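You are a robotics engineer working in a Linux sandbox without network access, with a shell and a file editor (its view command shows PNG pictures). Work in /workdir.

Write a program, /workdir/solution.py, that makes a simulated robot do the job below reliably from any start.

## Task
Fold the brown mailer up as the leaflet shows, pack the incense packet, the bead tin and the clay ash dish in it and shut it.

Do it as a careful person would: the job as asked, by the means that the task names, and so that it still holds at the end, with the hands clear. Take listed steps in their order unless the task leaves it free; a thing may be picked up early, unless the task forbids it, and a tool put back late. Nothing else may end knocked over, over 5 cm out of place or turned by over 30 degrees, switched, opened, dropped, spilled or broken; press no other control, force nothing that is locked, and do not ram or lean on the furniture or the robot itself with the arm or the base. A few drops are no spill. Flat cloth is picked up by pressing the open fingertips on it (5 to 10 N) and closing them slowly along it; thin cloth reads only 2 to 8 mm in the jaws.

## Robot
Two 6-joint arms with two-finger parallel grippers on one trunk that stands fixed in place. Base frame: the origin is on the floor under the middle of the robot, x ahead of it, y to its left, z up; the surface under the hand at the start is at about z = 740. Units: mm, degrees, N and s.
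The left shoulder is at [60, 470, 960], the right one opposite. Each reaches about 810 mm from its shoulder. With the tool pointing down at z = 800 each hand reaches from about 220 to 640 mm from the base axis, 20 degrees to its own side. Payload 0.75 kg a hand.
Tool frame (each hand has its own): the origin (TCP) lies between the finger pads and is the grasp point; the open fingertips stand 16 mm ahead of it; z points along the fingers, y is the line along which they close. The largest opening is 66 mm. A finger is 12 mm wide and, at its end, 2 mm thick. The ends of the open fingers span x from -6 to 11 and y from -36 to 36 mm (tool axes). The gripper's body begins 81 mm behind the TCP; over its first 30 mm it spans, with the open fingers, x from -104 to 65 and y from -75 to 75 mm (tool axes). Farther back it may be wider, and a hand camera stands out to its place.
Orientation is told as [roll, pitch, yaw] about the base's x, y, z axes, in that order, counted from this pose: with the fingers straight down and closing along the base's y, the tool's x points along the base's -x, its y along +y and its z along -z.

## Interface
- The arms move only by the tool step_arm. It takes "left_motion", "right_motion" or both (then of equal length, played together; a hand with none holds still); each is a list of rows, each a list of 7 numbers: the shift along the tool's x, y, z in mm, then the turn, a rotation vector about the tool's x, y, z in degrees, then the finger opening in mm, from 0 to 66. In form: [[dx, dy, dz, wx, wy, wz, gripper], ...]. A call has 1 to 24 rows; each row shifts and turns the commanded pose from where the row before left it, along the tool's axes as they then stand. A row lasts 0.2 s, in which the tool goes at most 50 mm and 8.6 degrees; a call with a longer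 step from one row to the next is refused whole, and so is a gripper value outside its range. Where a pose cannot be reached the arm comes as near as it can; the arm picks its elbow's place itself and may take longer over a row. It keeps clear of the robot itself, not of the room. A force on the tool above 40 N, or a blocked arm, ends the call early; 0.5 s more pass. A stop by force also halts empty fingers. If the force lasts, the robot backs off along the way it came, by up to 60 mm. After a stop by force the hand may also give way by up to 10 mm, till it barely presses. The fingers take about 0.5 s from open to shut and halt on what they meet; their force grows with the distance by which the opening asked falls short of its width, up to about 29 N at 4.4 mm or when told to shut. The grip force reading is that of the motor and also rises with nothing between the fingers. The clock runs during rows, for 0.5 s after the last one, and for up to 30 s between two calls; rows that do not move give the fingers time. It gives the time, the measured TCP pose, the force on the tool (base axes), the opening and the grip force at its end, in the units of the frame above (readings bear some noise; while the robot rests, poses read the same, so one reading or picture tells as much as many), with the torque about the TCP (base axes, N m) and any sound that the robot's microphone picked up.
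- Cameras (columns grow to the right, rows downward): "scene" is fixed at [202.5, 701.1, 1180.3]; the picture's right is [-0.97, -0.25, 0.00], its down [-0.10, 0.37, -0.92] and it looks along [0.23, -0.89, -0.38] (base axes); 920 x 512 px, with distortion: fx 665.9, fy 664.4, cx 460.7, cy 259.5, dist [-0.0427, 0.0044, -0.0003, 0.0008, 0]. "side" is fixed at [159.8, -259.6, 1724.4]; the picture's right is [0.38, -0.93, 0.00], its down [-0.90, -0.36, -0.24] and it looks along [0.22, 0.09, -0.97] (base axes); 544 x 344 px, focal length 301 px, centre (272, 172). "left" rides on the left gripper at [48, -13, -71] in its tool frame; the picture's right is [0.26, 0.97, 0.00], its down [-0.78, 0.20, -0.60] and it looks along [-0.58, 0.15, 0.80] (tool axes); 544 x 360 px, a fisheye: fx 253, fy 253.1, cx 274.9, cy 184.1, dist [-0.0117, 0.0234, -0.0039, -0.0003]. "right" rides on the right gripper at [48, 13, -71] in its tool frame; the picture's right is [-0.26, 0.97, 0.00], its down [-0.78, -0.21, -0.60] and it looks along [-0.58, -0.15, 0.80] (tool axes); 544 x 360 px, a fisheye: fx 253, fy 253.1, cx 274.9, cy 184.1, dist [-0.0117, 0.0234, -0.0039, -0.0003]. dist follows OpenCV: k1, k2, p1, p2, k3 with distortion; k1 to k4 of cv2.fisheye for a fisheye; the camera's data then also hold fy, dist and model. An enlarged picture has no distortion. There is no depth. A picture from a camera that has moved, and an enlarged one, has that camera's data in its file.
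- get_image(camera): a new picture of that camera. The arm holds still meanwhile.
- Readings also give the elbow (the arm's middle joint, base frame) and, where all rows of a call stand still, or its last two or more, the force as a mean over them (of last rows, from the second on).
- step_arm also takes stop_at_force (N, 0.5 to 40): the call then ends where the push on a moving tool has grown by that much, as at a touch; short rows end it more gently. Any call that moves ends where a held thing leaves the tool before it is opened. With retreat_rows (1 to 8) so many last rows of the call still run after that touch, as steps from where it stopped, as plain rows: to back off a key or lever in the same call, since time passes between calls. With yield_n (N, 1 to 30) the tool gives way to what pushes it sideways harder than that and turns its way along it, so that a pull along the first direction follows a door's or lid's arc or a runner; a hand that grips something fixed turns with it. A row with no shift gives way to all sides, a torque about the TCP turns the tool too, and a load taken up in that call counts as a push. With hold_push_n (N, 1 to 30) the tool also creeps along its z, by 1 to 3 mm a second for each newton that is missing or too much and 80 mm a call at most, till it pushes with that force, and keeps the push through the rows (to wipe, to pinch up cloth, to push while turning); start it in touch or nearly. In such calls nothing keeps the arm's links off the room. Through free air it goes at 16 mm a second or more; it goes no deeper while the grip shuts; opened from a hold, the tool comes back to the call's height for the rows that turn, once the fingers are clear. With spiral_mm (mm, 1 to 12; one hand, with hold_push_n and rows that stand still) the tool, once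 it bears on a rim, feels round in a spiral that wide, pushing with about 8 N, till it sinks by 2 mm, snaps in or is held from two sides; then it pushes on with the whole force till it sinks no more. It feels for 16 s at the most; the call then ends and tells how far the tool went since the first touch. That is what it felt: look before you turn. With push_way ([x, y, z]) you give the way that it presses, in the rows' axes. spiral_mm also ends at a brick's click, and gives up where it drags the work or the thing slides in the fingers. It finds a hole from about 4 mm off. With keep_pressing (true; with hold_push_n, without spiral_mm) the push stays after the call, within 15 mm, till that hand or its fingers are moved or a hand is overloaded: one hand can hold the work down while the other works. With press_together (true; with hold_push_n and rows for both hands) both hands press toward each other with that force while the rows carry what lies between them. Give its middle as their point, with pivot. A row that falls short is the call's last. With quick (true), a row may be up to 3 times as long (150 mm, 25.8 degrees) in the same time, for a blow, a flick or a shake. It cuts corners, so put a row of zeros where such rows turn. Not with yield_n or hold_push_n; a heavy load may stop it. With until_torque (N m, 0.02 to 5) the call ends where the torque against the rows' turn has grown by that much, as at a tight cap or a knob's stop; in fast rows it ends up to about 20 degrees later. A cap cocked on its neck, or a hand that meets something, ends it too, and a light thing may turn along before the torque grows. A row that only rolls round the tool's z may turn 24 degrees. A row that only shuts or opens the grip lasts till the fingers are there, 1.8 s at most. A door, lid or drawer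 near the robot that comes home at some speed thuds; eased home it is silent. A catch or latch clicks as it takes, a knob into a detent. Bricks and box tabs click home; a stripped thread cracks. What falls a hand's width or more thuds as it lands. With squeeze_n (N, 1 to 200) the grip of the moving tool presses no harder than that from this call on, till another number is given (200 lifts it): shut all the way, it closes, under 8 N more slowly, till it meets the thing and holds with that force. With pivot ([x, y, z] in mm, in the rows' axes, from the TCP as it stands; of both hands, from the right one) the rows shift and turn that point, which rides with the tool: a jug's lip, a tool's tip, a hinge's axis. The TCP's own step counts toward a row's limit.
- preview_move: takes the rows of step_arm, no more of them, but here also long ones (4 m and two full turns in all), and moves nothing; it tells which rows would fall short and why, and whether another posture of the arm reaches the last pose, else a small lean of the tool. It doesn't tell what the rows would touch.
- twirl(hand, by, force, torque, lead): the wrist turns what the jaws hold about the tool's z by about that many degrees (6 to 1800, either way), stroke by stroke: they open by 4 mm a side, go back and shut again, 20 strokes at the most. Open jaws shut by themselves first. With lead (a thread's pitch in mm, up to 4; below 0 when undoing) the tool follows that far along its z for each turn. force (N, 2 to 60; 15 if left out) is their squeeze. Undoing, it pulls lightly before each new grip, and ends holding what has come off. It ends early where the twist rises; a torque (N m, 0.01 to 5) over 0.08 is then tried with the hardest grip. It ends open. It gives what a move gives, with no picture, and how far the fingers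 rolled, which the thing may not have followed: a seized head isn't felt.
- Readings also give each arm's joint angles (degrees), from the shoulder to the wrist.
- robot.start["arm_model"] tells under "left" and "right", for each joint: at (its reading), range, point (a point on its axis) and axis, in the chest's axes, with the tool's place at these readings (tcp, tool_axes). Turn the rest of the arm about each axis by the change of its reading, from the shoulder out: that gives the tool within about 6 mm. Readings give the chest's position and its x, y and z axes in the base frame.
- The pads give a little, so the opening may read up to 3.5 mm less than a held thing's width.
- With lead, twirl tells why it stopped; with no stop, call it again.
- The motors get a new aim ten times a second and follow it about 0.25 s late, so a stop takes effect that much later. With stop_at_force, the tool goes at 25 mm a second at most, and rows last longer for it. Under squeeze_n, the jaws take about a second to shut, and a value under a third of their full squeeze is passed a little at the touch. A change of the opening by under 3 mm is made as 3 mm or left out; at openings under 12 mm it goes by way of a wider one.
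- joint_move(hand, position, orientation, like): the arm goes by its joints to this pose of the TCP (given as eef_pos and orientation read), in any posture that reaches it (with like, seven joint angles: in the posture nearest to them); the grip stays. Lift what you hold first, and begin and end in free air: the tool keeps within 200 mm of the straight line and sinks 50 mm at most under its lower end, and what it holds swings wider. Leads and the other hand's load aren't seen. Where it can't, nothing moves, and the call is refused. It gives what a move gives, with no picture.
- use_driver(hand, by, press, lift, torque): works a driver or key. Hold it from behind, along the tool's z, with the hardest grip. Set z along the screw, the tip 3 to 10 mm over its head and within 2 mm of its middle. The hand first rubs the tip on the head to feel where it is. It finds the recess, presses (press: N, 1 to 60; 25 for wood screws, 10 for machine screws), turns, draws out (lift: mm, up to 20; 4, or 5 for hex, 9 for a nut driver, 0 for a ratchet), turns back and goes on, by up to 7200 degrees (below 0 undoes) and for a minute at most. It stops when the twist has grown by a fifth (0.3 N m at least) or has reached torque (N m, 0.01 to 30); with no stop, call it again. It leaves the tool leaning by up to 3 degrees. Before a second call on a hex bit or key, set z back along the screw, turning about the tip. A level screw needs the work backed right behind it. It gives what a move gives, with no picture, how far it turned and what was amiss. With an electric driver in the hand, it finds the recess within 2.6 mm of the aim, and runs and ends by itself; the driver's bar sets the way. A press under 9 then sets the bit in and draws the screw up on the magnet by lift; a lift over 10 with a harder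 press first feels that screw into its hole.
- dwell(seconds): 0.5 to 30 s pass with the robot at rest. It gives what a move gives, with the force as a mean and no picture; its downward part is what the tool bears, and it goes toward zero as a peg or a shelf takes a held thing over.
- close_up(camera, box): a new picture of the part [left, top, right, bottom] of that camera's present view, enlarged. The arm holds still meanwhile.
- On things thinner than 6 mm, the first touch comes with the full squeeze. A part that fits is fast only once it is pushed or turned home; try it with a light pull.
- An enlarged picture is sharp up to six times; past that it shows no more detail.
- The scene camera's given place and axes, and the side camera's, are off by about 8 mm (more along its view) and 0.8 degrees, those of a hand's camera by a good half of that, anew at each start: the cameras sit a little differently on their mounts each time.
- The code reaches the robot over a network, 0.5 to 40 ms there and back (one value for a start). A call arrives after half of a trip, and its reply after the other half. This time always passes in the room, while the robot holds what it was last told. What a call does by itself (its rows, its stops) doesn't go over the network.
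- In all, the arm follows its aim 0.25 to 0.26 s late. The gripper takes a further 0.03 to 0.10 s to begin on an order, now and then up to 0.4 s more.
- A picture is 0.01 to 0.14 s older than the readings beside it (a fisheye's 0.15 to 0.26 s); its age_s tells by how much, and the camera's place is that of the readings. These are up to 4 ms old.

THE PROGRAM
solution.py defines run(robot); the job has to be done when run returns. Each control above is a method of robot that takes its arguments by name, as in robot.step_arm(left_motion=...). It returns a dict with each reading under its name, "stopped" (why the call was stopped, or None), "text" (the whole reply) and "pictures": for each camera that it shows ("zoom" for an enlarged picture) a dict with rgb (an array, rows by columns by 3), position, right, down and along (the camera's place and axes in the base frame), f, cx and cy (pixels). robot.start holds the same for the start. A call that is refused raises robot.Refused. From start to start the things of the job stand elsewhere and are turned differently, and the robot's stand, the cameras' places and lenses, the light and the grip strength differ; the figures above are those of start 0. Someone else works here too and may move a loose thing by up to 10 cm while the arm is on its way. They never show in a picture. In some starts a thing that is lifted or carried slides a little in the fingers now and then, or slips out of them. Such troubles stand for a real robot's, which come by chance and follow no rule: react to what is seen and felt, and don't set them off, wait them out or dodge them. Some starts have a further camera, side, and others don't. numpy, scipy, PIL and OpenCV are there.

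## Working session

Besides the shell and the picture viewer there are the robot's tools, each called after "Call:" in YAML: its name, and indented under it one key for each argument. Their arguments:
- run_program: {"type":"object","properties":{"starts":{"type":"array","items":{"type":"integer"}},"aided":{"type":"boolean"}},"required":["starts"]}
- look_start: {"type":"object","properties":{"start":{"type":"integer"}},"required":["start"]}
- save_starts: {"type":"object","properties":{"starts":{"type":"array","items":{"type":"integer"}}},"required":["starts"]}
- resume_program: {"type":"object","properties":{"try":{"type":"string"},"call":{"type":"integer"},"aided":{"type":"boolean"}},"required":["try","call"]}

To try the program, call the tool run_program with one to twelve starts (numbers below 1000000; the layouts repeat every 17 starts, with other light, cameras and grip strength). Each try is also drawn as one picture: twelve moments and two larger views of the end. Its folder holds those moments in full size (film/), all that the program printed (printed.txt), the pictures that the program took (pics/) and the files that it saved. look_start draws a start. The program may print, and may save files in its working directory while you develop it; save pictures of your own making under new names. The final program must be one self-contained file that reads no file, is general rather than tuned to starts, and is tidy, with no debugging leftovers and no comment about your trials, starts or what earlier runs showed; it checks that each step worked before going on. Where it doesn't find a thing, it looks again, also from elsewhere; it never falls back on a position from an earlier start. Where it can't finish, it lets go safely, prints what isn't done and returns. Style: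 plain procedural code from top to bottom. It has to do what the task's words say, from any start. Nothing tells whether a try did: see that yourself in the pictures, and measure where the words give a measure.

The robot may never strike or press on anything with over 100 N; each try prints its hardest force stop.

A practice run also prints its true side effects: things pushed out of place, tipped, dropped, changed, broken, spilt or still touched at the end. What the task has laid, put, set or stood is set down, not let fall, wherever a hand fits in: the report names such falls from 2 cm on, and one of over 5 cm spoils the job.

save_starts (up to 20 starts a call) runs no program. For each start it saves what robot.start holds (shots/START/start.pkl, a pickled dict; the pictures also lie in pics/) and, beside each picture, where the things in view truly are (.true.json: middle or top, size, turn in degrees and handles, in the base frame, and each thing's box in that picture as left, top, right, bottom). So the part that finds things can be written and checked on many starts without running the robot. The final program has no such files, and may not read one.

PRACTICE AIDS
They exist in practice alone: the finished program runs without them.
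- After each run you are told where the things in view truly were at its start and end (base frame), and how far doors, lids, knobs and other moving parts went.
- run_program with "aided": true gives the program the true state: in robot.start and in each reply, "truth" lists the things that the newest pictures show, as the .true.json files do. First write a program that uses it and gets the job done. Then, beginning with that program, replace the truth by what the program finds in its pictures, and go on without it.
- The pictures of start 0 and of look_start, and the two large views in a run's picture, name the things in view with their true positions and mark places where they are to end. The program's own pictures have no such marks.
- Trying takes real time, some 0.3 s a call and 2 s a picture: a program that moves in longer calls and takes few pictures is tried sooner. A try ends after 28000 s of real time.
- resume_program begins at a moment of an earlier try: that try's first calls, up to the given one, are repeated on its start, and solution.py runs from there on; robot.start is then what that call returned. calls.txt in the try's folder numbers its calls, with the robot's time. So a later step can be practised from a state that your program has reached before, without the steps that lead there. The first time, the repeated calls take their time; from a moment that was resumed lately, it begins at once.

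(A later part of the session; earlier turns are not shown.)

```bash
cd /workdir && cat core.py
```

```text
"""Fold a flat mailer box, pack three things in it and shut it, with two arms and their hand cameras.

The arms are first calibrated against the flat blank. Every fold is then a path of the fingertips in the mailer's own
frame (x to the robot's right, y toward the lid, z up), and is checked by fitting a model of the mailer to pictures.
"""
import re
from collections import defaultdict
from types import SimpleNamespace

import cv2
import numpy as np
from scipy.ndimage import gaussian_filter1d
from scipy.optimize import least_squares
from scipy.spatial import cKDTree
from scipy.spatial.transform import Rotation

TABLE = 740.0
CARD = 2.9
TIP = np.array([2.8, 0, 16.0])
SIDE = {"left": -1, "right": 1}
OTHER = {"left": "right", "right": "left"}
X, Y, Z = np.eye(3)
UPRIGHT = np.diag([-1.0, 1, -1])


class Failed(Exception):
    """A step of the job could not be done."""


class Slipped(Failed):
    """The thing that was being carried has left the fingers."""


# ---------------------------------------------------------------- geometry

def sin(degrees):
    return np.sin(np.radians(degrees))


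def cos(degrees):
    return np.cos(np.radians(degrees))


def unit(v):
    return np.asarray(v, float) / np.linalg.norm(v)


def turn(axis, degrees=1.0):
    """Rotation matrix for a turn about an axis, or for a rotation vector in degrees."""
    return cv2.Rodrigues(np.asarray(axis, float) * np.radians(degrees))[0]


def turn_vector(R):
    return Rotation.from_matrix(R).as_rotvec(degrees=True)


def axes(along, closing):
    """Tool axes with the fingers pointing one way and closing, as nearly as can be, another."""
    z = unit(along)
    y = unit(closing - z * np.dot(closing, z))
    return np.c_[np.cross(y, z), y, z]


# ---------------------------------------------------------------- the arms

def forward(hand, q):
    """TCP, tool axes and the places of the joints for six joint angles."""
    s = SIDE[hand]
    R, p = turn(s * Z, q[0]), np.array([60, -470.0 * s, 960])
    places = [p]
    for axis, angle, link in ((Y, q[1], [59.55, 0, 300]), (Y, q[2], [0, 0, 300]), (s * Z, q[3], [0, 0, 0]),
                              (Y, q[4], [0, 0, 0]), (s * Z, q[5], [0, 0, 199.75])):
        R = R @ turn(axis, angle)
        p = p + R @ link
        places.append(p)
    return p, R, places


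def inverse(hand, p, R):
    """Joint angles for a pose of the TCP; None where it lies out of reach."""
    s = SIDE[hand]
    wrist = p - 199.75 * R[:, 2] - [60, -470.0 * s, 960]
    upper, crook = np.hypot(59.55, 300), np.degrees(np.arctan2(59.55, 300))
    c = (wrist @ wrist - upper ** 2 - 300 ** 2) / (600 * upper)
    if abs(c) >= 1:
        return None
    bend = np.degrees(np.arccos(c))
    waist = np.degrees(np.arctan2(wrist[1], wrist[0]))
    shoulder = np.degrees(np.arctan2(np.hypot(*wrist[:2]), wrist[2])
                          - np.arctan2(300 * sin(bend), upper + 300 * cos(bend))) - crook
    W = (turn(Z, waist) @ turn(Y, shoulder + bend + crook)).T @ R
    roll, pitch, spin = np.degrees([np.arctan2(W[1, 2], W[0, 2]), np.arccos(np.clip(W[2, 2], -1, 1)),
                                    np.arctan2(W[2, 1], -W[2, 0])])
    return np.array([s * waist, shoulder, bend + crook, s * roll, pitch, s * spin])


def discomfort(q):
    """By how many degrees an arm's joints lie outside the ranges in which it works well."""
    if q is None:
        return 1000
    return np.abs(q - np.clip(q, [-170, -100, 40, -130, 20, -166], [170, 64, 172, 130, 120, 166])).sum()


def weight_torques(hand, q):
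    """Torques in N m that the arm's own weight puts on the shoulder and on the elbow."""
    _, R, places = forward(hand, q)
    shoulder, elbow, wrist = places[:3]
    out = turn(SIDE[hand] * Z, q[0])[:, 0] * 9.81 / 1000
    outer = 0.4 * (0.6 * elbow + 0.4 * wrist) + 0.25 * (0.15 * elbow + 0.85 * wrist) + 0.75 * (wrist + 95 * R[:, 2])
    return np.array([(outer - 1.4 * shoulder + 0.544 * (elbow - shoulder)) @ out, (outer - 1.4 * elbow) @ out])


def reading_error(hand, q, fit):
    """How far the joints truly stand from their readings: a fixed part and the sag under weight."""
    error = fit[:6].copy()
    error[1:3] += fit[6:8] * weight_torques(hand, q)
    return error


def read_pose(reply, hand):
    R = Rotation.from_euler("xyz", reply[hand + "_orientation"], degrees=True).as_matrix() @ UPRIGHT
    return np.array(reply[hand + "_eef_pos"], float), R


def read_joints(job, hand):
    q = inverse(hand, *read_pose(job.reply, hand))
    return np.delete(job.reply[hand + "_joint angles"], 2) if q is None else q


def true_joints(job, hand):
    q = read_joints(job, hand)
    return q + reading_error(hand, q, job.arm[hand].fit)


def tip_pose(job, hand):
    """Where the point midway between the fingertips truly is, with the tool's axes."""
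    p, R, _ = forward(hand, true_joints(job, hand))
    return p + R @ TIP, R


def tip_joints(hand, tip, R):
    return inverse(hand, tip - R @ TIP, R)


def new_job(robot):
    job = SimpleNamespace(robot=robot, reply=robot.start, arm={}, holds={}, views=[], lies=[], lie=None, origin=None,
                          frame=None, angles=defaultdict(float), firm={"base"}, things={}, table_views=[],
                          carrying=False, handled=set(), packed={}, clicks=0)
    for hand in SIDE:
        fit = np.zeros(14)
        fit[7] = -0.1
        job.arm[hand] = SimpleNamespace(fit=fit, sent=read_pose(robot.start, hand), grip=66.0, way=np.zeros(6),
                                        bias=np.zeros(6), drift=np.zeros(6), push=NO_PUSH, astray=0.0)
        job.arm[hand].aim = true_joints(job, hand)
        job.arm[hand].anchor = job.arm[hand].aim.copy()
    return job


SHORTFALL = r"(left|right) hand out of reach.*?row (\d+).*?short by ([\d.]+) mm and ([\d.]+)"
JOINT_RANGE = [-173, -103, 4, -173, -103, -173], [173, 69, 177, 173, 124, 173]
NO_PUSH = np.zeros(3)
SOFTNESS = np.array([0.74, 0.2, 0.26, 1.1, 0.6, 4.0])
FRICTION = np.array([0.28, 0.65, 0.42, 0.12, 0.1, 0.28])


def lead(hand, q, way):
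    """By how much the joints' commands must lead them against friction and weight."""
    ahead = FRICTION * way
    ahead[1:3] += np.array([-0.2, 0.2]) - np.array([0.12, 0.0]) * (weight_torques(hand, q) - 6)
    return ahead


def push_lead(hand, q, push):
    """By how much the soft joints' commands must lead them for the fingertips to push with a force."""
    if not np.any(push):
        return np.zeros(6)
    tips = np.array([p + R @ TIP for p, R, _ in (forward(hand, q + 0.01 * e) for e in np.eye(7, 6))])
    return SOFTNESS * ((tips[:6] - tips[6]) @ push) / np.radians(10)


def command_rows(arm, hand, path):
    """Rows of step_arm that take the true joints along a path of (joints, opening, push)."""
    rows, arm.trail = [], []
    for q, grip, push in path:
        moves = np.abs(q - arm.anchor) > 0.04
        arm.way = np.where(moves, np.sign(q - arm.anchor), arm.way)
        arm.anchor = np.where(moves, q, arm.anchor)
        arm.drift = arm.drift * np.exp(-np.abs(q - arm.aim).max() / 15)
        p, R, _ = forward(hand, np.clip(q - reading_error(hand, q, arm.fit) + lead(hand, q, arm.way)
                                        + push_lead(hand, q, push) + arm.bias + arm.drift, *JOINT_RANGE))
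        p0, R0 = arm.sent
        shift, swing = R0.T @ (p - p0), turn_vector(R0.T @ R)
        share = min(1, 49.5 / (np.linalg.norm(shift) + 1e-9), 8.5 / (np.linalg.norm(swing) + 1e-9))
        rows.append([*map(float, shift * share), *map(float, swing * share), float(grip)])
        arm.sent = (p0 + R0 @ shift * share, R0 @ turn(swing * share))
        arm.trail.append(arm.sent)
        arm.aim, arm.grip, arm.push = q, grip, push
    return rows


def learn_lead(job, hand):
    """With the hand at rest in free air, take up what is left between its aim and its place."""
    arm, q = job.arm[hand], true_joints(job, hand)
    miss = np.clip(arm.aim - q, -1.5, 1.5)
    arm.bias += 0.15 * (miss + arm.drift)
    arm.drift = 0.85 * (miss + arm.drift)
    arm.aim, arm.anchor = q, q.copy()


def play(job, paths, **options):
    """Run joint paths of one or both hands together.

    A call ends early at a row that falls short, and where card springs out from between the fingers; the latter
    also slackens both arms. Such a call is taken up again.
    """
    while any(paths.values()):
        count = min(24, max(map(len, paths.values())))
        paths = {hand: path + (path[-1:] or [held_row(job, hand)]) * (count - len(path))
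                 for hand, path in paths.items()}
        motions = {hand + "_motion": command_rows(job.arm[hand], hand, path[:count]) for hand, path in paths.items()}
        job.reply = job.robot.step_arm(**motions, **options)
        job.clicks += job.reply["text"].count("click")
        options.pop("squeeze_n", None)
        stopped = job.reply["stopped"]
        if stopped:
            for hand, arm in job.arm.items():
                arm.sent, arm.astray = read_pose(job.reply, hand), 0.0
            if job.carrying or "left the tool" not in stopped:
                take_stock(job)
                raise (Slipped if "left the tool" in stopped else Failed)("a move was stopped: " + stopped)
            row = re.search(r"row (\d+)", stopped)
            done = int(row[1]) if row else count
            paths = {hand: paths[hand][done - 1:] + paths[hand][-1:] if hand in paths else [] for hand in SIDE}
            continue
        for hand, row, mm, degrees in re.findall(SHORTFALL, job.reply["text"]):
            count = int(row)
            job.arm[hand].astray += float(mm) + float(degrees) + 0.1
        for hand in paths:
            job.arm[hand].sent = job.arm[hand].trail[count - 1]
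        for hand in paths:
            if job.arm[hand].astray > 16:
                job.arm[hand].sent, job.arm[hand].astray = read_pose(job.reply, hand), 1.0
                take_stock(job)
                raise Failed("the %s hand fell short of its place" % hand)
        paths = {hand: path[count:] for hand, path in paths.items()}


def take_stock(job):
    """Let each hand's aim be the place where it has come to a halt."""
    for hand, arm in job.arm.items():
        arm.aim, arm.anchor, arm.push = true_joints(job, hand), true_joints(job, hand), NO_PUSH


def settle(job, hand):
    """End a way through free air. After a row that fell short the commanded pose is uncertain, so set it afresh."""
    arm = job.arm[hand]
    if arm.astray:
        angles = Rotation.from_matrix(arm.sent[1] @ UPRIGHT).as_euler("xyz", degrees=True)
        try:
            job.reply = job.robot.joint_move(hand=hand, position=arm.sent[0].tolist(), orientation=angles.tolist(),
                                             like=list(map(float, job.reply[hand + "_joint angles"])))
            arm.astray = 0.0
        except job.robot.Refused:
            return
    learn_lead(job, hand)


def held_row(job, hand):
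    arm = job.arm[hand]
    return arm.aim, arm.grip, arm.push


def aim_pose(job, hand):
    p, R, _ = forward(hand, job.arm[hand].aim)
    return p + R @ TIP, R


def line_path(job, hand, stations, step=25.0):
    """Joint path that takes the fingertips straight through stations of (tip, axes, opening[, push])."""
    (p0, R0), push0, path = aim_pose(job, hand), job.arm[hand].push, []
    for p, R, grip, *push in stations:
        swing, push = turn_vector(R0.T @ R), push[0] if push else NO_PUSH
        count = int(max(np.linalg.norm(p - p0) / step, np.linalg.norm(swing) / min(6.0, step / 2.5),
                        np.linalg.norm(push - push0) / 5)) + 1
        for share in np.arange(1, count + 1) / count:
            q = tip_joints(hand, p0 + (p - p0) * share, R0 @ turn(swing * share))
            if q is None:
                raise Failed("the %s hand does not reach" % hand)
            q[5] += 360 * round(((path[-1][0] if path else job.arm[hand].aim)[5] - q[5]) / 360)
            path.append((q, grip, push0 + (push - push0) * share))
        p0, R0, push0 = p, R, push
    return path


def joint_path(hand, q0, q1, grip):
    """Joint path for a long way through free air."""
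    for count in range(1, 90):
        way = np.linspace(q0, q1, count + 1)
        poses = [forward(hand, q) for q in way]
        if np.abs(q1 - q0).max() < 11 * count and all(
                np.linalg.norm(a[0] - b[0]) < 42 and np.linalg.norm(turn_vector(a[1].T @ b[1])) < 7.5
                for a, b in zip(poses, poses[1:])):
            break
    return [(q, grip, NO_PUSH) for q in way[1:]]


def arrive(job, hand, path):
    """End a path through free air exactly: stop a little short in every joint, then creep up by the readings."""
    arm, (goal, grip, _) = job.arm[hand], path[-1]
    came = ([arm.aim] + [row[0] for row in path])[-2]
    way = np.where(np.abs(goal - came) > 0.5, np.sign(goal - came), np.sign(goal - arm.aim))
    short = goal - 0.5 * way
    play(job, {hand: path[:-1] + [(short - 0.3 * way, grip, NO_PUSH), (short, grip, NO_PUSH)]})
    for share in (0.75, 1, 1):
        learn_lead(job, hand)
        rest = np.maximum((goal - arm.aim) * way, 0)
        if rest.max() < 0.1:
            break
        play(job, {hand: [(arm.aim + share * rest * way, grip, NO_PUSH)]})
    learn_lead(job, hand)


# ---------------------------------------------------------------- pictures

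def project(camera, points):
    """Pixels of points of the base frame."""
    d = np.asarray(points, float) - camera["position"]
    x, y, z = d @ camera["right"], d @ camera["down"], d @ camera["along"]
    k = camera.get("dist")
    if camera.get("model") == "fisheye":
        r = np.hypot(x, y) + 1e-9
        t = np.arctan2(r, z)
        t2 = np.minimum(t * t, 3)
        scale = t * (1 + t2 * (k[0] + t2 * (k[1] + t2 * (k[2] + t2 * k[3])))) / r
        u, v = x * scale, y * scale
    else:
        u, v = x / np.maximum(z, 1), y / np.maximum(z, 1)
        if k is not None:
            r2 = np.minimum(u * u + v * v, 2)
            scale = 1 + r2 * (k[0] + r2 * (k[1] + r2 * k[4]))
            u, v = (u * scale + 2 * k[2] * u * v + k[3] * (r2 + 2 * u * u),
                    v * scale + k[2] * (r2 + 2 * v * v) + 2 * k[3] * u * v)
    return np.stack([camera["f"] * u + camera["cx"], camera.get("fy", camera["f"]) * v + camera["cy"]], -1)


def camera_axes(camera):
    return np.c_[camera["right"], camera["down"], camera["along"]]


def placed(camera, position, R):
    return {**camera, "position": position, "right": R[:, 0], "down": R[:, 1], "along": R[:, 2]}


def nudged(camera, change):
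    """The camera shifted by three numbers in mm and turned by three in degrees."""
    return placed(camera, camera["position"] + change[:3], turn(change[3:]) @ camera_axes(camera))


def sample(image, pixels):
    """Values of a one-channel image between its pixels; zero outside it."""
    flat = pixels.reshape(-1, 2).astype(np.float32)
    grid = np.pad(flat, ((0, -len(flat) % 1024), (0, 0))).reshape(-1, 1024, 2)
    return cv2.remap(image, grid[..., 0], grid[..., 1], cv2.INTER_LINEAR).ravel()[:len(flat)].reshape(pixels.shape[:-1])


def camera_pose(view, fit):
    """Where a hand's camera truly was, given the fit of that arm's joints and of the camera's mount."""
    p, R, _ = forward(view.hand, view.q + reading_error(view.hand, view.q, fit))
    return p + R @ (view.mount + fit[8:11]), R @ turn(fit[11:]) @ view.mount_axes


def hand_view(job, hand):
    """A new picture of a hand's camera, placed where the camera truly is."""
    picture = job.robot.get_image(camera=hand)["pictures"][hand]
    p, R = read_pose(job.reply, hand)
    view = SimpleNamespace(hand=hand, q=read_joints(job, hand), mount=R.T @ (picture["position"] - p),
                           mount_axes=R.T @ camera_axes(picture))
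    view.camera = placed(picture, *camera_pose(view, job.arm[hand].fit))
    return view


# ---------------------------------------------------------------- the flat blank in pictures

OUTLINE = [[(0, -106), (5, -107), (9, -110.5), (11, -116.9), (90.5, -116.9), (90.5, -115.3), (114.6, -113.1),
            (139.5, -99.4), (139.5, -60), (135.3, -56.2)],
           [(139, -55.3), (157, -55.3), (157, -51.3), (223.4, -48.4), (223.4, -40)],
           [(223.4, -17), (223.4, 17)],
           [(223.4, 40), (223.4, 48.4), (157, 51.3), (157, 55.3), (139, 55.3)],
           [(135.3, 56.2), (139.5, 60), (139.5, 99.4), (114.6, 113.1), (98, 114.6)],
           [(101.6, 125.4), (109.4, 130.7), (120.3, 142.6), (128.2, 152.3), (135.9, 163.2), (135.9, 195.3),
            (82.8, 214.1), (82.8, 221)],
           [(77.5, 223), (77.5, 256), (75.5, 265), (71, 272), (64, 276.4), (55.5, 277.8), (0, 277.8)]]
CREASES = [[(0, -54), (88, -54)], [(0, 54), (88, 54)], [(0, 117), (80, 117)], [(0, 220.5), (76, 220.5)],
           [(93.2, -14), (93.2, 14)], [(93.2, 42), (93.2, 50)], [(93.2, -50), (93.2, -42)], [(160, -48), (160, 48)],
           [(86.6, 19), (86.6, 37)], [(86.6, -37), (86.6, -19)], [(90, -112), (90, -60)], [(90, 60), (90, 112)],
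           [(82, 124), (82, 210)]]


def blank_marks():
    """Points along the flat blank's rim and creases, with their outward normals and a flag for creases."""
    marks = []
    for crease, lines in enumerate((OUTLINE, CREASES)):
        for line in lines:
            for a, b in zip(np.array(line, float), line[1:]):
                count, (dx, dy) = int(round(np.linalg.norm(b - a) / 4)), unit(b - a)
                for k in range(count):
                    x, y = a + (b - a) * (k + 0.5) / count
                    marks += [[s * x, y, CARD, s * dy, -dx, 0, crease] for s in (1, -1)]
    marks = np.array(marks)
    return marks[:, :3], marks[:, 3:6], marks[:, 6] > 0


def tones(camera):
    """A tone that is higher on wood than on card, the log brightness, and where either can be trusted."""
    log = np.log(cv2.GaussianBlur(camera["rgb"].astype(np.float32), (0, 0), 0.7) + 3)
    hue, light = 3.1 * log[..., 1] - log[..., 2] - 1.5 * log[..., 0], log[..., 1]
    good = ((log[..., 0] - log[..., 2] > 0.3) & (light > np.percentile(light, 80) - 1)).astype(np.uint8)
    good = cv2.morphologyEx(good, cv2.MORPH_CLOSE, np.ones((5, 5), np.uint8))
    return hue, light, cv2.erode(good, np.ones((5, 5), np.uint8), borderValue=0).astype(np.float32)


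def match_blank(camera, origin, frame, doubt=1.0):
    """Move a camera till the flat blank's model fits its picture.

    Gives the moved camera, the information matrix of its pose and the share of the marks that were found.
    """
    hue, light, good = tones(camera)
    points, normals, crease = blank_marks()
    width = np.where(np.abs(points[:, 0]) == 160, 4.5, 2.4)
    points, normals = points @ frame.T + origin, normals @ frame.T
    points[~crease & (np.sum(normals * (camera["position"] - points), 1) > 0), 2] -= CARD

    def marks_seen(change):
        moved = nudged(camera, change)
        at = project(moved, points)
        along = project(moved, points + np.cross(normals, Z)) - at
        along /= np.linalg.norm(along, axis=1)[:, None]
        across = np.c_[-along[:, 1], along[:, 0]]
        scale = np.sum(across * (project(moved, points + normals) - at), 1)
        return at, along, across * np.sign(scale)[:, None], np.abs(scale)

    smooth = cv2.GaussianBlur(hue * good, (0, 0), 3) / (cv2.GaussianBlur(good, (0, 0), 3) + 1e-3)
    slopes = [np.clip(cv2.Sobel(smooth, -1, *way) / 8, -0.01, 0.01) * good for way in ((1, 0), (0, 1))]
    across = marks_seen(np.zeros(6))[2][~crease]
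    random, spread = np.random.default_rng(0), np.array([8, 8, 6, 3, 3, 3]) * doubt
    tried = random.normal(size=(400, 6)) * spread
    for shrink in (0.4, 0.25, 0.15, 0.1, 0.05):
        at = np.array([project(nudged(camera, change), points[~crease]) for change in tried])
        score = np.sum(sample(slopes[0], at) * across[:, 0] + sample(slopes[1], at) * across[:, 1], 1)
        best = tried[np.argsort(-score)[:12]]
        tried = np.r_[best, np.repeat(best, 14, 0) + random.normal(size=(168, 6)) * spread * shrink]
    change, offsets, index = best[0], np.arange(-30, 30.1, 0.5), np.arange(len(points))
    prior = np.diag(1 / np.array([15, 15, 15, 6, 6, 6.0]) ** 2)
    for reach in (8, 6, 5, 4, 3, 2.5, 2.5):
        at, along, across, scale = marks_seen(change)
        grid = (at[:, None, None] + offsets[None, :, None, None] * across[:, None, None]
                + np.arange(-3, 4, 1.5)[None, None, :, None] * along[:, None, None])
        clear = cv2.erode((sample(good, grid).min(2) > 0.9).astype(np.uint8), np.ones((1, 13), np.uint8)) > 0
        answer = gaussian_filter1d(sample(hue, grid).mean(2), 3.5, order=1) / 0.005
        profile, sigmas = sample(light, grid).mean(2), np.round(np.clip(width * scale * 2, 2, 14))
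        for sigma in np.unique(sigmas[crease]):
            these = crease & (sigmas == sigma)
            answer[these] = gaussian_filter1d(profile[these], sigma, order=2) * sigma ** 2 / 0.018
        distance, weight = nearest_peaks(np.where(clear & (np.abs(offsets) <= reach + 1), answer, 0), offsets, reach)
        slope = np.stack([np.sum((project(nudged(camera, change + e * 0.01), points) - at) * across, 1) * 100
                          for e in np.eye(6)], 1)
        step, information, trust = robust_step(slope, distance, weight, max(1.5, reach / 2.5), prior, change)
        change = change + step
    return nudged(camera, change), information, trust.sum() / max(60, clear[index, 60].sum())


def nearest_peaks(answer, offsets, reach):
    """For each row of answers, the offset of a strong peak near the middle and a weight for it."""
    peaks = np.where((answer >= np.roll(answer, 1, 1)) & (answer >= np.roll(answer, -1, 1)), answer, 0)
    k = np.clip(np.argmax(np.minimum(peaks, 2) * np.exp(-0.5 * (offsets / reach) ** 2), 1), 1, len(offsets) - 2)
    a, b, c = (answer[np.arange(len(answer)), k + d] for d in (-1, 0, 1))
    fine = np.clip((c - a) / np.maximum(2 * (2 * b - a - c), 1e-6), -1, 1) * (offsets[1] - offsets[0])
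    return offsets[k] + fine, np.clip((b - 0.3) / 0.5, 0, 1) * (a > 0) * (c > 0)


def robust_step(slope, distance, weight, scale, prior, so_far):
    """A Gauss-Newton step that gives little weight to what does not fit."""
    step = np.zeros(slope.shape[1])
    for _ in range(6):
        trust = weight / (1 + ((distance - slope @ step) / scale) ** 2) ** 2
        information = slope.T @ (slope * trust[:, None]) + prior
        step = np.linalg.solve(information, slope.T @ (trust * distance) - prior @ so_far)
    return step, information, trust


# ---------------------------------------------------------------- calibration on the flat blank

FIT_DOUBT = np.array([1.5, 1.5, 1.5, 2.5, 1.5, 2.5, 0.05, 0.08, 4, 4, 4, 0.5, 0.5, 0.5])


def note_blank(job, view, lie, doubt):
    """Note where a hand's camera stands against the flat blank, if its picture shows it near a given lie."""
    origin, frame = lie_frame(lie)
    camera, information, view.share = match_blank(view.camera, origin, frame, doubt)
    if view.share < 0.45:
        return False
    view.position, view.axes = frame.T @ (camera["position"] - origin), frame.T @ camera_axes(camera)
    spread = 4 * np.linalg.inv(information) + np.diag([0.4, 0.4, 0.4, 0.12, 0.12, 0.12]) ** 2
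    view.whiten, view.lie = np.linalg.inv(np.linalg.cholesky(spread)), len(job.lies) - 1
    job.views.append(view)
    return True


def lie_frame(lie):
    return np.array([lie[0], lie[1], TABLE]), turn(Z, lie[2])


def set_lie(job, lie):
    job.lie = np.array(lie, float)
    job.origin, job.frame = lie_frame(lie)


def calibrate(job):
    """Fit both arms' joint errors, their cameras' mounts and each lie of the blank to all views of it."""
    usual = np.zeros(14)
    usual[7] = -0.1

    def misses(x):
        fits, lies = {"left": x[:14], "right": x[14:28]}, x[28:].reshape(-1, 3)
        out = [(fit - usual) / FIT_DOUBT for fit in fits.values()] + [(lies - job.lies).ravel() / 30]
        for view in job.views:
            (p, R), (origin, frame) = camera_pose(view, fits[view.hand]), lie_frame(lies[view.lie])
            miss = view.whiten @ np.r_[p - origin - frame @ view.position, turn_vector(R @ (frame @ view.axes).T)]
            out.append(miss / (1 + miss @ miss / 25) ** 0.35)
        return np.concatenate(out)

    x = least_squares(misses, np.r_[job.arm["left"].fit, job.arm["right"].fit, np.ravel(job.lies)],
                      ftol=1e-4, max_nfev=15).x
    for hand, fit in (("left", x[:14]), ("right", x[14:28])):
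        arm = job.arm[hand]
        change = reading_error(hand, arm.aim, fit) - reading_error(hand, arm.aim, arm.fit)
        arm.fit, arm.aim, arm.anchor = fit, arm.aim + change, arm.anchor + change
    job.lies = list(x[28:].reshape(-1, 3))
    set_lie(job, job.lies[-1])
    return misses(x)
```

View /workdir/runs/081_start1006/film.png

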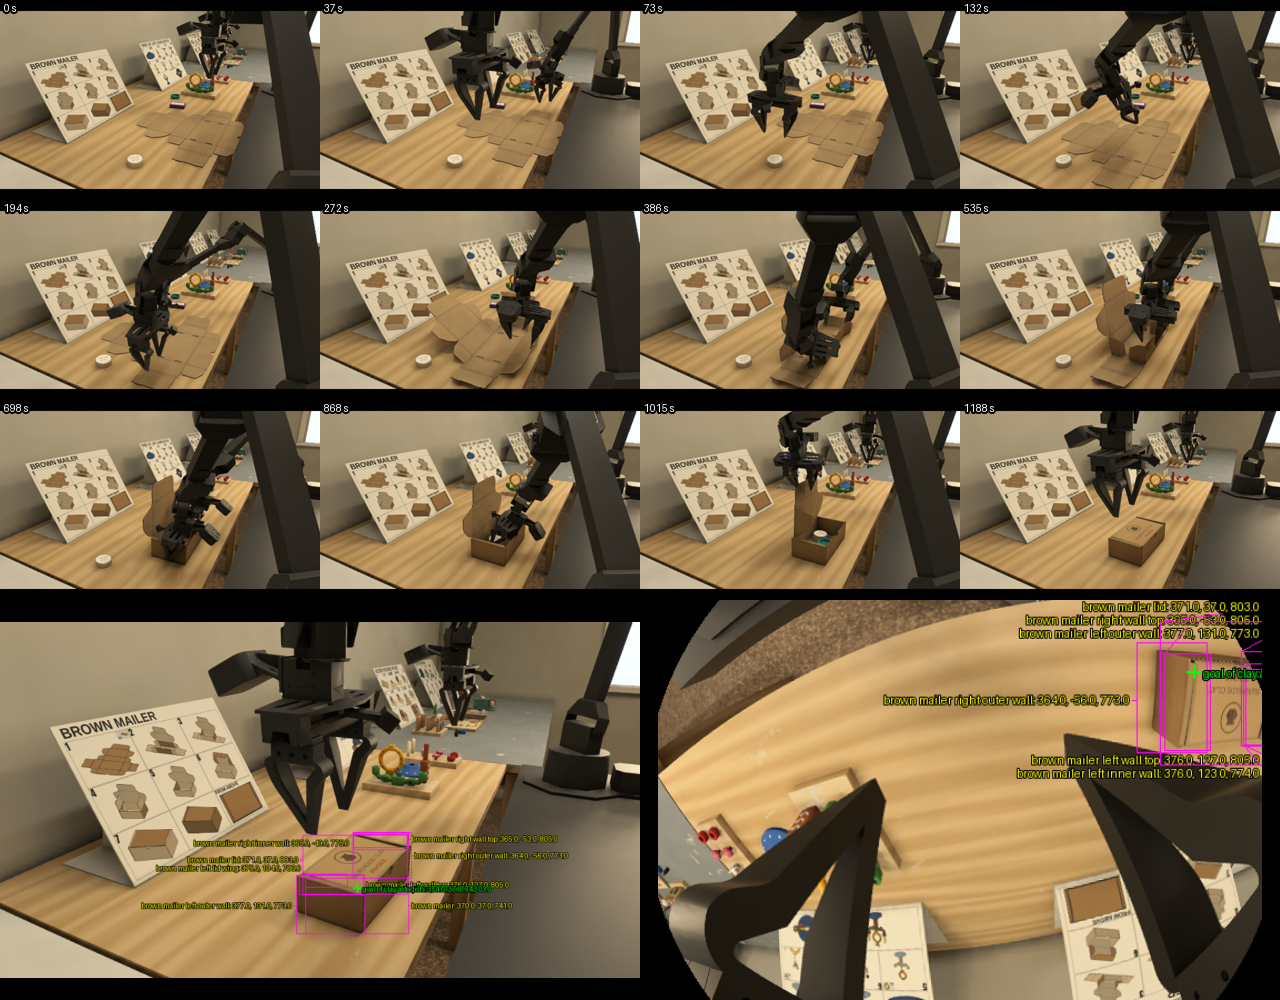

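```bash
cd /workdir && cat pack.py
```

```text
from work import *

# ---------------------------------------------------------------- finding and carrying the things

TABLE_VIEWS = [((255, 230, 340), (410, 310)), ((400, 130, 340), (440, 330)), ((400, 300, 300), (570, 300)),
               ((330, 300, 330), (330, 470)), ((420, 190, 330), (600, 120)), ((400, 220, 340), (330, 60))]
GRIP_HEIGHT = 10.5


def table_view(job, hand, eye, target):
    """A picture of a part of the table on a hand's own side."""
    mirror = np.array([1, -SIDE[hand], 1])
    return view_from(job, hand, mirror * eye + TABLE * Z, mirror * [*target, TABLE]).camera


def in_mailer_frame(job, points):
    return (points - job.origin) @ job.frame


def in_box(job, thing):
    return np.all(np.abs(in_mailer_frame(job, thing.place)[:2]) < (85, 52))


def find_things(job, names, hands=tuple(SIDE)):
    """Look over the table from one place after another till the named things have been seen."""
    best = {}
    for eye, target in TABLE_VIEWS:
        for hand in hands:
            job.table_views.append(table_view(job, hand, eye, target))
            for thing in (spot_thing(job.table_views[-1], name, MAP) for name in names):
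                if thing.score > (best[thing.name].score if thing.name in best else 0.62) and not in_box(job, thing):
                    best[thing.name] = thing
        if len(best) == len(names):
            job.things.update(best)
            job.probe(("things", best))
            return
    raise Failed("could not find the " + " and the ".join(set(names) - set(best)))


def hand_for(job, thing):
    return "left" if thing.place[1] > 20 else "right"


def gripping(place, R, grip):
    """The pose in which the pads lie on either side of a low thing that stands at a place."""
    return place + GRIP_HEIGHT * Z + 7 * R[:, 2], R, grip


def packing_axes(lean, tilt=0.0):
    """Tool axes in the mailer's frame: closing from side to side, leaning away from the standing lid."""
    return turn(Y, tilt) @ turn(X, lean) @ tool(-Z, X, Y)


def grip_axes(job, hand, thing, lean):
    """Of the ways to grip a thing across its width, one that suits the arm and keeps the hand off what is around."""
    mailer = cKDTree(mailer_points(job))

    def strain(R):
        joints = [tip_joints(hand, gripping(thing.place + up * Z, R, 0)[0], R) for up in (0, 85)]
        if any(q is None for q in joints):
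            return 1e6
        points = hand_points(hand, joints, 66).reshape(-1, 3)
        low = points[points[:, 2] < TABLE + 145]
        return (sum(map(discomfort, joints)) ** 2 / 6 + abs(joints[0][5] + 60) / 12
                + (-SIDE[hand] * (low[:, 1] - thing.place[1])).max() / 2 + max(low[:, 0].max() - 630, 0)
                + 3 * max(175 - points[:, 0].min(), 0)
                + 10 * max(28 - mailer.query(low[low[:, 2] > TABLE + 25])[0].min(), 0))

    yaws = thing.yaw + np.array([90, 270]) if thing.name == "incense packet" else np.arange(0, 360, 15)
    return min((turn(Z, yaw) @ packing_axes(lean) for yaw in yaws), key=strain)


def pick(job, name, lean):
    """Pick a thing up from the table, after a last look at it from just above; gives the hand that holds it."""
    for _ in range(8):
        thing = job.things[name]
        hand = hand_for(job, thing)
        park(job, OTHER[hand])
        R = grip_axes(job, hand, thing, lean)
        p = gripping(thing.place, R, 66)[0]
        if np.linalg.norm(aim_pose(job, hand)[0] - p) > 70:
            travel(job, hand, p + 95 * Z, R, 66)
        travel(job, hand, p + 42 * Z, R, 66, rest=2)
        seen = spot_thing(hand_view(job, hand).camera, name, patch(thing.place, 170, CELL))
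        job.probe(("seen", seen))
        if seen.score < 0.5:
            travel(job, hand, p + 95 * Z, R)
            find_things(job, [name], (hand, OTHER[hand]))
            continue
        job.things[name], twist = seen, (seen.yaw - thing.yaw + 90) % 180 - 90
        if np.linalg.norm(seen.place - thing.place) > 12 or abs(twist) > 10:
            continue
        R = turn(Z, twist) @ R
        p, grip = gripping(seen.place, R, 66)[0], seen.width + 14
        arrive(job, hand, line_path(job, hand, [(p + 26 * Z, R, grip), (p + 2 * Z, R, grip)], 12))
        if tip_pose(job, hand)[0][2] < p[2] + 7:
            play(job, {hand: line_path(job, hand, [(p, R, grip)] + [(p, R, 0)] * 6)}, squeeze_n=18)
            job.probe("shut")
            if abs(job.reply[hand + "_opening"] + 1.5 - seen.width) < 4:
                job.carrying = True
                return hand
        play(job, {hand: line_path(job, hand, [(p, R, 66)] * 3 + [(p + 42 * Z, R, 66)])}, squeeze_n=200)
    raise Failed("could not get hold of the " + name)


def set_down(job, hand, p, R, grip, highest):
    """Lower the carried thing the last bit, till it stands, and open the fingers, unless it stands too high."""
    play(job, {hand: line_path(job, hand, [(p, R, 0), (p, R, 0, -4 * Z)], 5)})
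    height = tip_pose(job, hand)[0][2] - p[2]
    job.probe(("set", height, job.reply[hand + "_opening"]))
    if height > highest:
        raise Failed("what the %s hand carries does not come down" % hand)
    job.carrying = False
    play(job, {hand: line_path(job, hand, [(p, R, grip, -2 * Z), (p, R, grip), (p, R, grip)])}, squeeze_n=200)


def put_down(job, hand, name, place, R):
    """Carry a thing to a place on the table and set it down there."""
    p = gripping(place, R, 0)[0]
    travel(job, hand, p + 45 * Z, R, 0)
    arrive(job, hand, line_path(job, hand, [(p + 14 * Z, R, 0)], 14))
    set_down(job, hand, p, R, SIZES[name][1] + 14, THING_HEIGHT)
    play(job, {hand: line_path(job, hand, [(p + 95 * Z, R, job.arm[hand].grip)])})
    job.things[name].place = place


def handle(job, name, lean, deliver):
    """Pick a thing up and deliver it; where that fails, put it back. Gives whether all went well."""
    hand = pick(job, name, lean)
    p, R = aim_pose(job, hand)
    try:
        try:
            play(job, {hand: line_path(job, hand, [(p + 40 * Z, R, 0)], 14)})
            deliver(hand)
            return True
        except Failed as trouble:
            if isinstance(trouble, Slipped) or not job.carrying:
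                raise
            print("Putting the %s back: %s" % (name, trouble))
            p, R_now = aim_pose(job, hand)
            play(job, {hand: line_path(job, hand, [(p - max(TABLE + 100 - p[2], 0) * R_now[:, 2], R_now, 0)])})
            put_down(job, hand, name, job.things[name].place, R)
    except Slipped:
        print("The %s has slipped out of the fingers." % name)
        job.carrying = False
        back_off(job)
    return False


# ---------------------------------------------------------------- room to work

WORK_LIE = np.array([368.0, 36, -90])


def work_area(lie):
    """Points of the table that the blank covers at a lie, or over which the hands work low down."""
    grid = patch(np.zeros(3), 350, 10.0).reshape(-1, 3)
    x, y = np.abs(grid[:, 0]), grid[:, 1]
    origin, frame = lie_frame(lie)
    body, beside, lid = (x <= 240) & (np.abs(y) <= 110), np.abs(y + 10) <= 30, (x <= 140) & (y > 0) & (y < 290)
    return origin + grid[body | beside | lid] @ frame.T


def swept_area(job, lie):
    """Points of the table over which the flat blank slides on its way to a lie."""
    points, way = in_mailer_frame(job, mailer_points(job)), map(lie_frame, np.linspace(job.lie, lie, 24))
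    return np.concatenate([origin + points @ frame.T for origin, frame in way])


def radius(name):
    return np.hypot(*SIZES[name]) / 2 if name == "incense packet" else 25


def free_place(job, thing, lie, needed):
    """The nearest place beside the lid's lie where the table is bare and out of the way."""
    origin, frame = lie_frame(lie)
    side, reach = SIDE[hand_for(job, thing)], radius(thing.name) + 12
    places = [origin + frame @ [side * x, y, 0] for x in range(180, 301, 10) for y in range(70, 211, 10)]
    others = [other for other in job.things.values() if other is not thing]
    bare = [(camera, colours(camera)["brown"]) for camera in job.table_views]
    for place in sorted(places, key=lambda place: np.linalg.norm(place - thing.place)):
        around = patch(place, reach, 6.0).reshape(-1, 3)
        around = around[(np.linalg.norm(around - place, axis=1) < reach)
                        & (np.linalg.norm(around - thing.place, axis=1) > radius(thing.name) + 15)]
        if needed.query(place)[0] > reach + 3 \
                and all(np.linalg.norm(place - other.place) > reach + radius(other.name) + 12 for other in others) \
                and np.max([from_above(camera, brown, around) for camera, brown in bare], 0).min(initial=1) > 0.3:
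            return place
    raise Failed("there is no room to put the %s aside" % thing.name)


def make_room(job, needed):
    """Put aside the things that lie on some needed points of the table."""
    for name in SIZES:
        for _ in range(5):
            if cKDTree(needed).query(job.things[name].place)[0] > radius(name) + 6:
                break
            place = free_place(job, job.things[name], WORK_LIE, cKDTree(np.r_[needed, work_area(WORK_LIE)]))
            if not handle(job, name, 0, lambda hand: put_down(job, hand, name, place, aim_pose(job, hand)[1])):
                find_things(job, [name])
        else:
            raise Failed("could not put the %s aside" % name)


# ---------------------------------------------------------------- packing

PACKING = {"incense packet": (50, 2), "bead tin": (51, 22), "clay ash dish": (0, -16)}


def packing_lean(y):
    """How far a hand must lean away from the standing lid, with its fingertips so far back in the box."""
    return np.interp(y, [-16, 0, 22], [5, 13, 27])


def clearance(job, name, place, others):
    """How near a thing set at a place in the box, or the fingers beside it, would come to other things."""
    length, width = SIZES[name]
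    rim = [[width / 2 * cos(a), width / 2 * sin(a) + (length - width) / 2 * np.sign(sin(a)), 0]
           for a in range(5, 360, 10)]
    fingers = [[s * (width / 2 + out), y, 0] for s in (1, -1) for out in (4, 9) for y in (-9, 0, 9)]
    points = job.origin + (place + np.r_[rim, fingers]) @ job.frame.T
    return min([beyond_rim(other.name, other.yaw, *(points - other.place).T[:2]).min() for other in others], default=99)


def put_in(job, hand, name, place):
    """Set the carried thing on the mailer's floor."""
    R = packing_axes(packing_lean(place[1]))
    p, back = gripping(place, R, 0)[0], R[:, 2] / R[2, 2]
    here, R_here = aim_pose(job, hand)
    play(job, {hand: line_path(job, hand, [(here + 50 * Z, R_here, 0)])})
    travel(job, hand, *placed_station(job, p + 85 * back + 12 * Z, R, 0)[:3])
    job.probe("over")
    arrive(job, hand, box_path(job, hand, [(p + 70 * back, R, 0), (p + 22 * Z, R, 0)], 16))
    set_down(job, hand, *placed_station(job, p, R, SIZES[name][1] + 7)[:3], 13)
    move(job, hand, [(p + 20 * Z, R, job.arm[hand].grip), (p + 95 * back, R, job.arm[hand].grip)], step=14)


def shove(job, thing, x):
    """Push a thing along the floor with shut fingers, to an end of the box, where open ones do not fit."""
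    place, way = in_mailer_frame(job, thing.place), np.sign(x)
    hand, R = "left" if way > 0 else "right", packing_axes(packing_lean(place[1]))
    p = gripping(place + 4 * Z - way * (thing.width / 2 + 12) * X, R, 0)[0]
    end = p + (x - place[0] + 9 * way) * X + Z
    approach(job, hand, p, R, 0, -90 * R[:, 2])
    job.probe("beside")
    move(job, hand, [(end, R, 0)], step=5)
    insist(job, hand, 1)
    job.probe("shoved")
    leave(job, hand, 3 * Z - 10 * way * X, -90 * R[:, 2])
```

```bash
cd /workdir && ls runs/081_start1006 runs/081_start1006/film; ls runs/081_start1006/pics | tail -30; cat runs/081_start1006/printed.txt; cat dev.py; cat box.py
```

```text
runs/081_start1006:
calls.txt
film
film.png
pics
printed.txt
solution.py

runs/081_start1006/film:
00_0s.png
01_37s.png
02_73s.png
03_132s.png
04_194s.png
05_272s.png
06_386s.png
07_535s.png
08_698s.png
09_868s.png
10_1015s.png
11_1188s.png
578_left.json
578_left.png
592_left.json
592_left.png
594_left.json
594_left.png
606_right.json
606_right.png
608_right.json
608_right.png
623_right.json
623_right.png
625_right.json
625_right.png
630_right.json
630_right.png
632_right.json
632_right.png
640_left.json
640_left.png
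642_left.json
642_left.png
655_left.json
655_left.png
657_left.json
657_left.png
697_left.json
697_left.png
699_left.json
699_left.png
The bead tin has slipped out of the fingers.
Not yet done: pack the bead tin
The mailer is folded, packed and shut.
import sys,pickle,os,glob,time,builtins,traceback
import core,box,see,route,fit,work,pack,steps
from steps import *
MODS=[sys.modules[m] for m in('core','box','see','route','fit','work','pack','steps')]
np.set_printoptions(precision=1,suppress=True,linewidth=220)
_log=[None];ROB=[None]
def print(*a,**k):
    if _log[0] is None: _log[0]=open('log.txt','a')
    builtins.print(*a,**k,file=_log[0],flush=True)
def _both(*a,**k):
    print('!! [%d]'%ROB[0].n,*a,**k);builtins.print(*a,**k)
for m in MODS: m.print=_both
class Rob:
    def __init__(s,r,n=0): s.r=r;s.n=n;s.start=r.start;s.Refused=r.Refused;s.last=r.start;s.T={};s.Tn={};ROB[0]=s
    def __getattr__(s,k):
        f=getattr(s.r,k)
        def g(**kw):
            o=f(**kw);s.n+=1;s.last=o
            if k in('get_image','close_up'):
                for t in o.get('truth',[]): s.T[t['name']]=t;s.Tn[t['name']]=s.n
            for l in o['text'].split('\n'):
                if 'sound' in l.lower() or 'click' in l or 'thud' in l or 'crack' in l: print('   [%d]'%s.n,l[:200])
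            if k=='step_arm' and ('short' in o['text'] or 'reach' in o['text']): print('   [%d] SHORT'%s.n,[l[:200] for l in o['text'].split('\n') if 'short' in l or 'reach' in l])
            if o.get('stopped'): print('   [%d] STOP'%s.n,o['stopped'][:110])
            return o
        return g
    def recent(s,back=8): return {k:t for k,t in s.T.items() if s.Tn[k]>s.n-back}
def mark(job,name):
    r=job.robot;job.robot=None;v=job.views;pb=job.__dict__.pop('probe',None)
    job.views=[SimpleNamespace(**{k:x for k,x in vars(w).items() if k!='camera'}) for w in v]
    pickle.dump((r.n,job),open('mark_%s.pkl'%name,'wb'));job.robot=r;job.views=v;job.probe=pb
    print('== mark',name,'call',r.n,'t',job.reply['time'],'cpu %.0f'%time.process_time())
def resume(robot,run,name):
    n,job=pickle.load(open(glob.glob('/workdir/runs/%s*/mark_%s.pkl'%(run,name))[0],'rb'))
    job.firm.add('base');job.__dict__.setdefault('handled',set());job.__dict__.setdefault('packed',{})
    for a in job.arm.values(): a.__dict__.setdefault('astray',0.)
    job.robot=Rob(robot,n);set_probe(job);return job
def W(job,p): return job.origin+job.frame@np.array(p,float)
def show(job,h,tag=''):
    p,R=tip_pose(job,h);a,A=aim_pose(job,h);r=job.reply
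    print(tag,h[0],'aim',job.frame.T@(a-job.origin),'at',job.frame.T@(p-job.origin),'rot %.1f'%np.linalg.norm(turn_vector(A.T@R)),'F',job.frame.T@r[h+'_wrist_force'],'g',r[h+'_opening'],r[h+'_grip_force'])
LONG={'front':'front wall','back':'back wall','lid':'lid','flap':'tuck flap'}
for h in SIDE: LONG.update({h+' outer':h+' outer wall',h+' top':h+' wall top',h+' inner':h+' inner wall',h+' wing':h+' lid wing',h+' front ear':h+' front ear',h+' back ear':h+' back ear'})
def true_angles(T): return {k:T['brown mailer '+v]['now'] for k,v in LONG.items() if 'brown mailer '+v in T}
def sn(k): return k if ' ' not in k else ''.join(w[0] for w in k.split())
def brief(a): return ' '.join('%s=%.0f'%(sn(k),v) for k,v in a.items() if abs(v)>2.5)
def true_lie(T):
    m=T.get('brown mailer');return None if m is None else np.array([*m['centre'][:2],m['yaw']],float)
def peek(job,P,rad,name,cam='scene'):
    pic=job.fixed[cam];P=W(job,P);c=project(pic,P);s=pic['f']*rad/((P-pic['position'])@pic['along']);H,Wd=pic['rgb'].shape[:2]
    r=job.robot.close_up(camera=cam,box=[int(b) for b in [max(0,c[0]-s*Wd/H),max(0,c[1]-s),min(Wd,c[0]+s*Wd/H),min(H,c[1]+s)]])
    cv2.imwrite(name+'.png',r['pictures']['zoom']['rgb'][:,:,::-1]);print('  ',name,brief(true_angles(job.robot.recent(1))));return r
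def set_probe(job,extra=None):
    def pr(t):
        r=job.robot
        if extra: extra(t)
        if not isinstance(t,tuple): return
        if t[0]=='seen':
            th=t[1];T=r.recent(1)
            print('   [%d] seen'%r.n,th.name,th.place[:2],'%.2f'%th.score,*(['err',th.place[:2]-T[th.name]['centre'][:2],'%.0f'%((th.yaw-T[th.name]['yaw']+90)%180-90)] if th.name in T else []))
        elif t[0]=='things': print('   ',[(k,v.place[:2],round(float(v.score),2)) for k,v in t[1].items()])
        elif t[0]=='look':
            _,hand,unsure,found,share,sights=t;T=r.recent(3*len(sights)+2);A=true_angles(T);tl=true_lie(T);F=dict(zip(HINGES,found[3:]))
            who=(['-']+[f.name for f in traceback.extract_stack() if f.filename.endswith('steps.py') and f.name not in('persist','folded','run')])[-1]
            print('[%d t%.0f] %s %s%d %.2f'%(r.n,job.reply['time'],who,hand[0],len(sights),share),found[:3],*(['err',found[:3]-tl,'tilt',T['brown mailer']['tilt']] if tl is not None else []),
                  ' '.join('%s=%.0f'%(sn(k),F[k])+('/%.0f'%A[k] if k in A else '') for k in HINGES if k in unsure or k in A and abs(A[k]-F[k])>9))
            pickle.dump(dict(who=who,cams=[s.camera for s in sights],hands=[s.hands for s in sights],prior=np.r_[job.lie,[job.angles.get(k,0) for k in HINGES]],firm=set(job.firm),unsure=unsure,found=found,share=share,true=tl,angles=A),open('look_%04d.pkl'%r.n,'wb'))
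        elif t[0]=='dragged':
            tl=true_lie(r.recent(20));print('   [%d] dragged'%r.n,t[1],*(['err',t[1]-tl] if tl is not None else []))
        elif t[0]=='packed':
            T=r.recent(4);o,F=lie_frame(true_lie(T)) if 'brown mailer' in T else (job.origin,job.frame)
            print('   [%d] packed'%r.n,*['%s %s %.0f s%.2f'%(h.name[:4],in_mailer_frame(job,h.place)[:2],(h.yaw-job.lie[2])%180,h.score)+(' / %s %.0f tilt %.0f;'%(F.T@(np.array(T[h.name]['centre'])-o),(T[h.name]['yaw']-job.lie[2])%180,T[h.name]['tilt']) if h.name in T else ';') for h in t[1]])
        elif t[0] in('level','set'): print('   [%d]'%r.n,t[0],*['%.2f'%x for x in t[1:]])
    job.probe=pr
_new_sight=fit.new_sight
def _ns(camera,hands):
    s=_new_sight(camera,hands);s.hands=hands;return s
fit.new_sight=_ns
_play=core.play
def play(job,paths,**k):
    try: return _play(job,paths,**k)
    finally: pickle.dump((job.robot.n,[f.name for f in traceback.extract_stack() if '/workdir/' in f.filename][2:-1],{h:(job.frame.T@(aim_pose(job,h)[0]-job.origin),job.frame.T@(tip_pose(job,h)[0]-job.origin),job.frame.T@job.reply[h+'_wrist_force'],job.frame.T@job.reply[h+'_wrist_torque'],job.reply[h+'_opening'],job.reply[h+'_grip_force']) for h in SIDE} if job.frame is not None else None),open('trace.pkl','ab'))
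for m in MODS: m.play=play
def stages(job,first=0,last=99):
    for k,(what,f) in list(enumerate(STAGES))[first:last]:
        try: f(job)
        except (Failed,job.robot.Refused) as e:
            print('FAILED',what,repr(e));print(traceback.format_exc(limit=-4));mark(job,'fail');give_up(job);builtins.print('FAILED',what,e);return
        mark(job,f.__name__)
    builtins.print('DONE')
def fresh(robot):
    robot=Rob(robot);job=new_job(robot);job.fixed=robot.start['pictures'];set_probe(job);return job
from core import *

# ---------------------------------------------------------------- the mailer

def mirrored(half):
    return half + [(-x, y) for x, y in half[::-1] if x]


def mailer_panels():
    """Each panel's parent, a point on its crease, the way it lies from there, and its outline on the flat blank."""
    panels = {"base": (None, (0, 0), (0, 0), mirrored([(93.2, -54), (93.2, 54)])),
              "front": ("base", (0, -54), (0, -1), mirrored([(0, -106), (8, -109), (11, -117), (90, -117), (90, -54)])),
              "back": ("base", (0, 54), (0, 1), mirrored([(90, 54), (90, 117)])),
              "lid": ("back", (0, 117), (0, 1), mirrored([(82, 117), (82, 222)])),
              "flap": ("lid", (0, 222), (0, 1), mirrored([(77.5, 222), (77.5, 256), (75.5, 265), (71, 272),
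                                                          (64, 276.4), (55.5, 277.8)]))}
    ear = [(90, 56.2), (135.3, 56.2), (139.5, 60), (139.5, 99.4), (114.6, 113.1), (90, 115.3)]
    for hand, s in SIDE.items():
        for name, parent, x, outline in (
                ("front ear", "front", 90, [(x, -y) for x, y in ear[::-1]]), ("back ear", "back", 90, ear),
                ("outer", "base", 93.2, [(93.2, -55.3), (156.2, -55.3), (156.2, 55.3), (93.2, 55.3)]),
                ("top", hand + " outer", 156.2, [(156.2, -51.3), (163.2, -51.3), (163.2, 51.3), (156.2, 51.3)]),
                ("inner", hand + " top", 163.2, [(163.2, -51.3), (223.4, -48.4), (223.4, 48.4), (163.2, 51.3)]),
                ("wing", "lid", 82, [(82, 120), (101.6, 125.4), (109.4, 130.7), (135.9, 163.2), (135.9, 195.3),
                                     (82, 214.3)])):
            panels[hand + " " + name] = (parent, (s * x, 0), (s, 0), [(s * x, y) for x, y in outline[::s]])
    return panels


PANELS = mailer_panels()


def panel_poses(angles):
    """For each panel the turn and shift that take its mid-plane from the flat blank into the mailer's frame.

    The base's own angle tells how far the whole mailer has tipped back, about the foot of its back wall.
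    """
    tipped = turn(-X, angles.get("base", 0))
    poses = {"base": (tipped, CARD / 2 * Z + 54 * (Y - tipped @ Y))}
    for name, (parent, point, out, _) in PANELS.items():
        if parent:
            (R, p), point, fold = poses[parent], np.r_[point, 0.0], turn([out[1], -out[0], 0], angles.get(name, 0))
            poses[name] = (R @ fold, p + R @ (point - fold @ point))
    return poses
```

```bash
cd /workdir && cat mont.py | head -20; ls runs/081_start1006/pics | grep png | tail -32 | tr '\n' ' '; python3 - <<'E'
import cv2,numpy as np
d='runs/081_start1006/pics/'
import glob
fs=sorted(glob.glob(d+'*.png'))[-12:]
ims=[]
for f in fs:
    im=cv2.imread(f);im=cv2.resize(im,(435,288));cv2.putText(im,f.split('/')[-1],(5,20),0,0.6,(255,255,255),2);ims.append(im)
cv2.imwrite('a.png',np.vstack([np.hstack(ims[i:i+3]) for i in range(0,12,3)]))
E
```

```text
#!/usr/bin/env python3
"""mont.py out cols height gamma files... : tile pictures"""
import sys,cv2,numpy as np,os
def mont(out,cols,H,gam,ims,names=None):
    T=[]
    for k,im in enumerate(ims):
        if isinstance(im,str):
            n=os.path.basename(im)[:-4]; im=cv2.imread(im)
        else: n=names[k] if names else ''
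        im=np.clip((im/255.)**gam*255,0,255).astype(np.uint8)
        im=cv2.resize(im,(int(im.shape[1]*H/im.shape[0]),H),interpolation=cv2.INTER_AREA if H<im.shape[0] else cv2.INTER_CUBIC)
        cv2.putText(im,n,(4,14),0,.5,(0,255,255),1); T.append(im)
    rows=[np.hstack(T[i:i+cols]) for i in range(0,len(T),cols)]
    W=max(r.shape[1] for r in rows)
    cv2.imwrite(out,np.vstack([np.pad(r,((0,0),(0,W-r.shape[1]),(0,0))) for r in rows]))
if __name__=='__main__': mont(sys.argv[1],int(sys.argv[2]),int(sys.argv[3]),float(sys.argv[4]),sys.argv[5:])
486_right.png 488_right.png 492_left.png 494_left.png 497_right.png 499_right.png 501_left.png 503_right.png 507_left.png 525_left.png 527_left.png 537_left.png 539_left.png 543_right.png 563_left.png 565_left.png 575_left.png 578_left.png 592_left.png 594_left.png 606_right.png 608_right.png 623_right.png 625_right.png 630_right.png 632_right.png 640_left.png 642_left.png 655_left.png 657_left.png 697_left.png 699_left.png 
```

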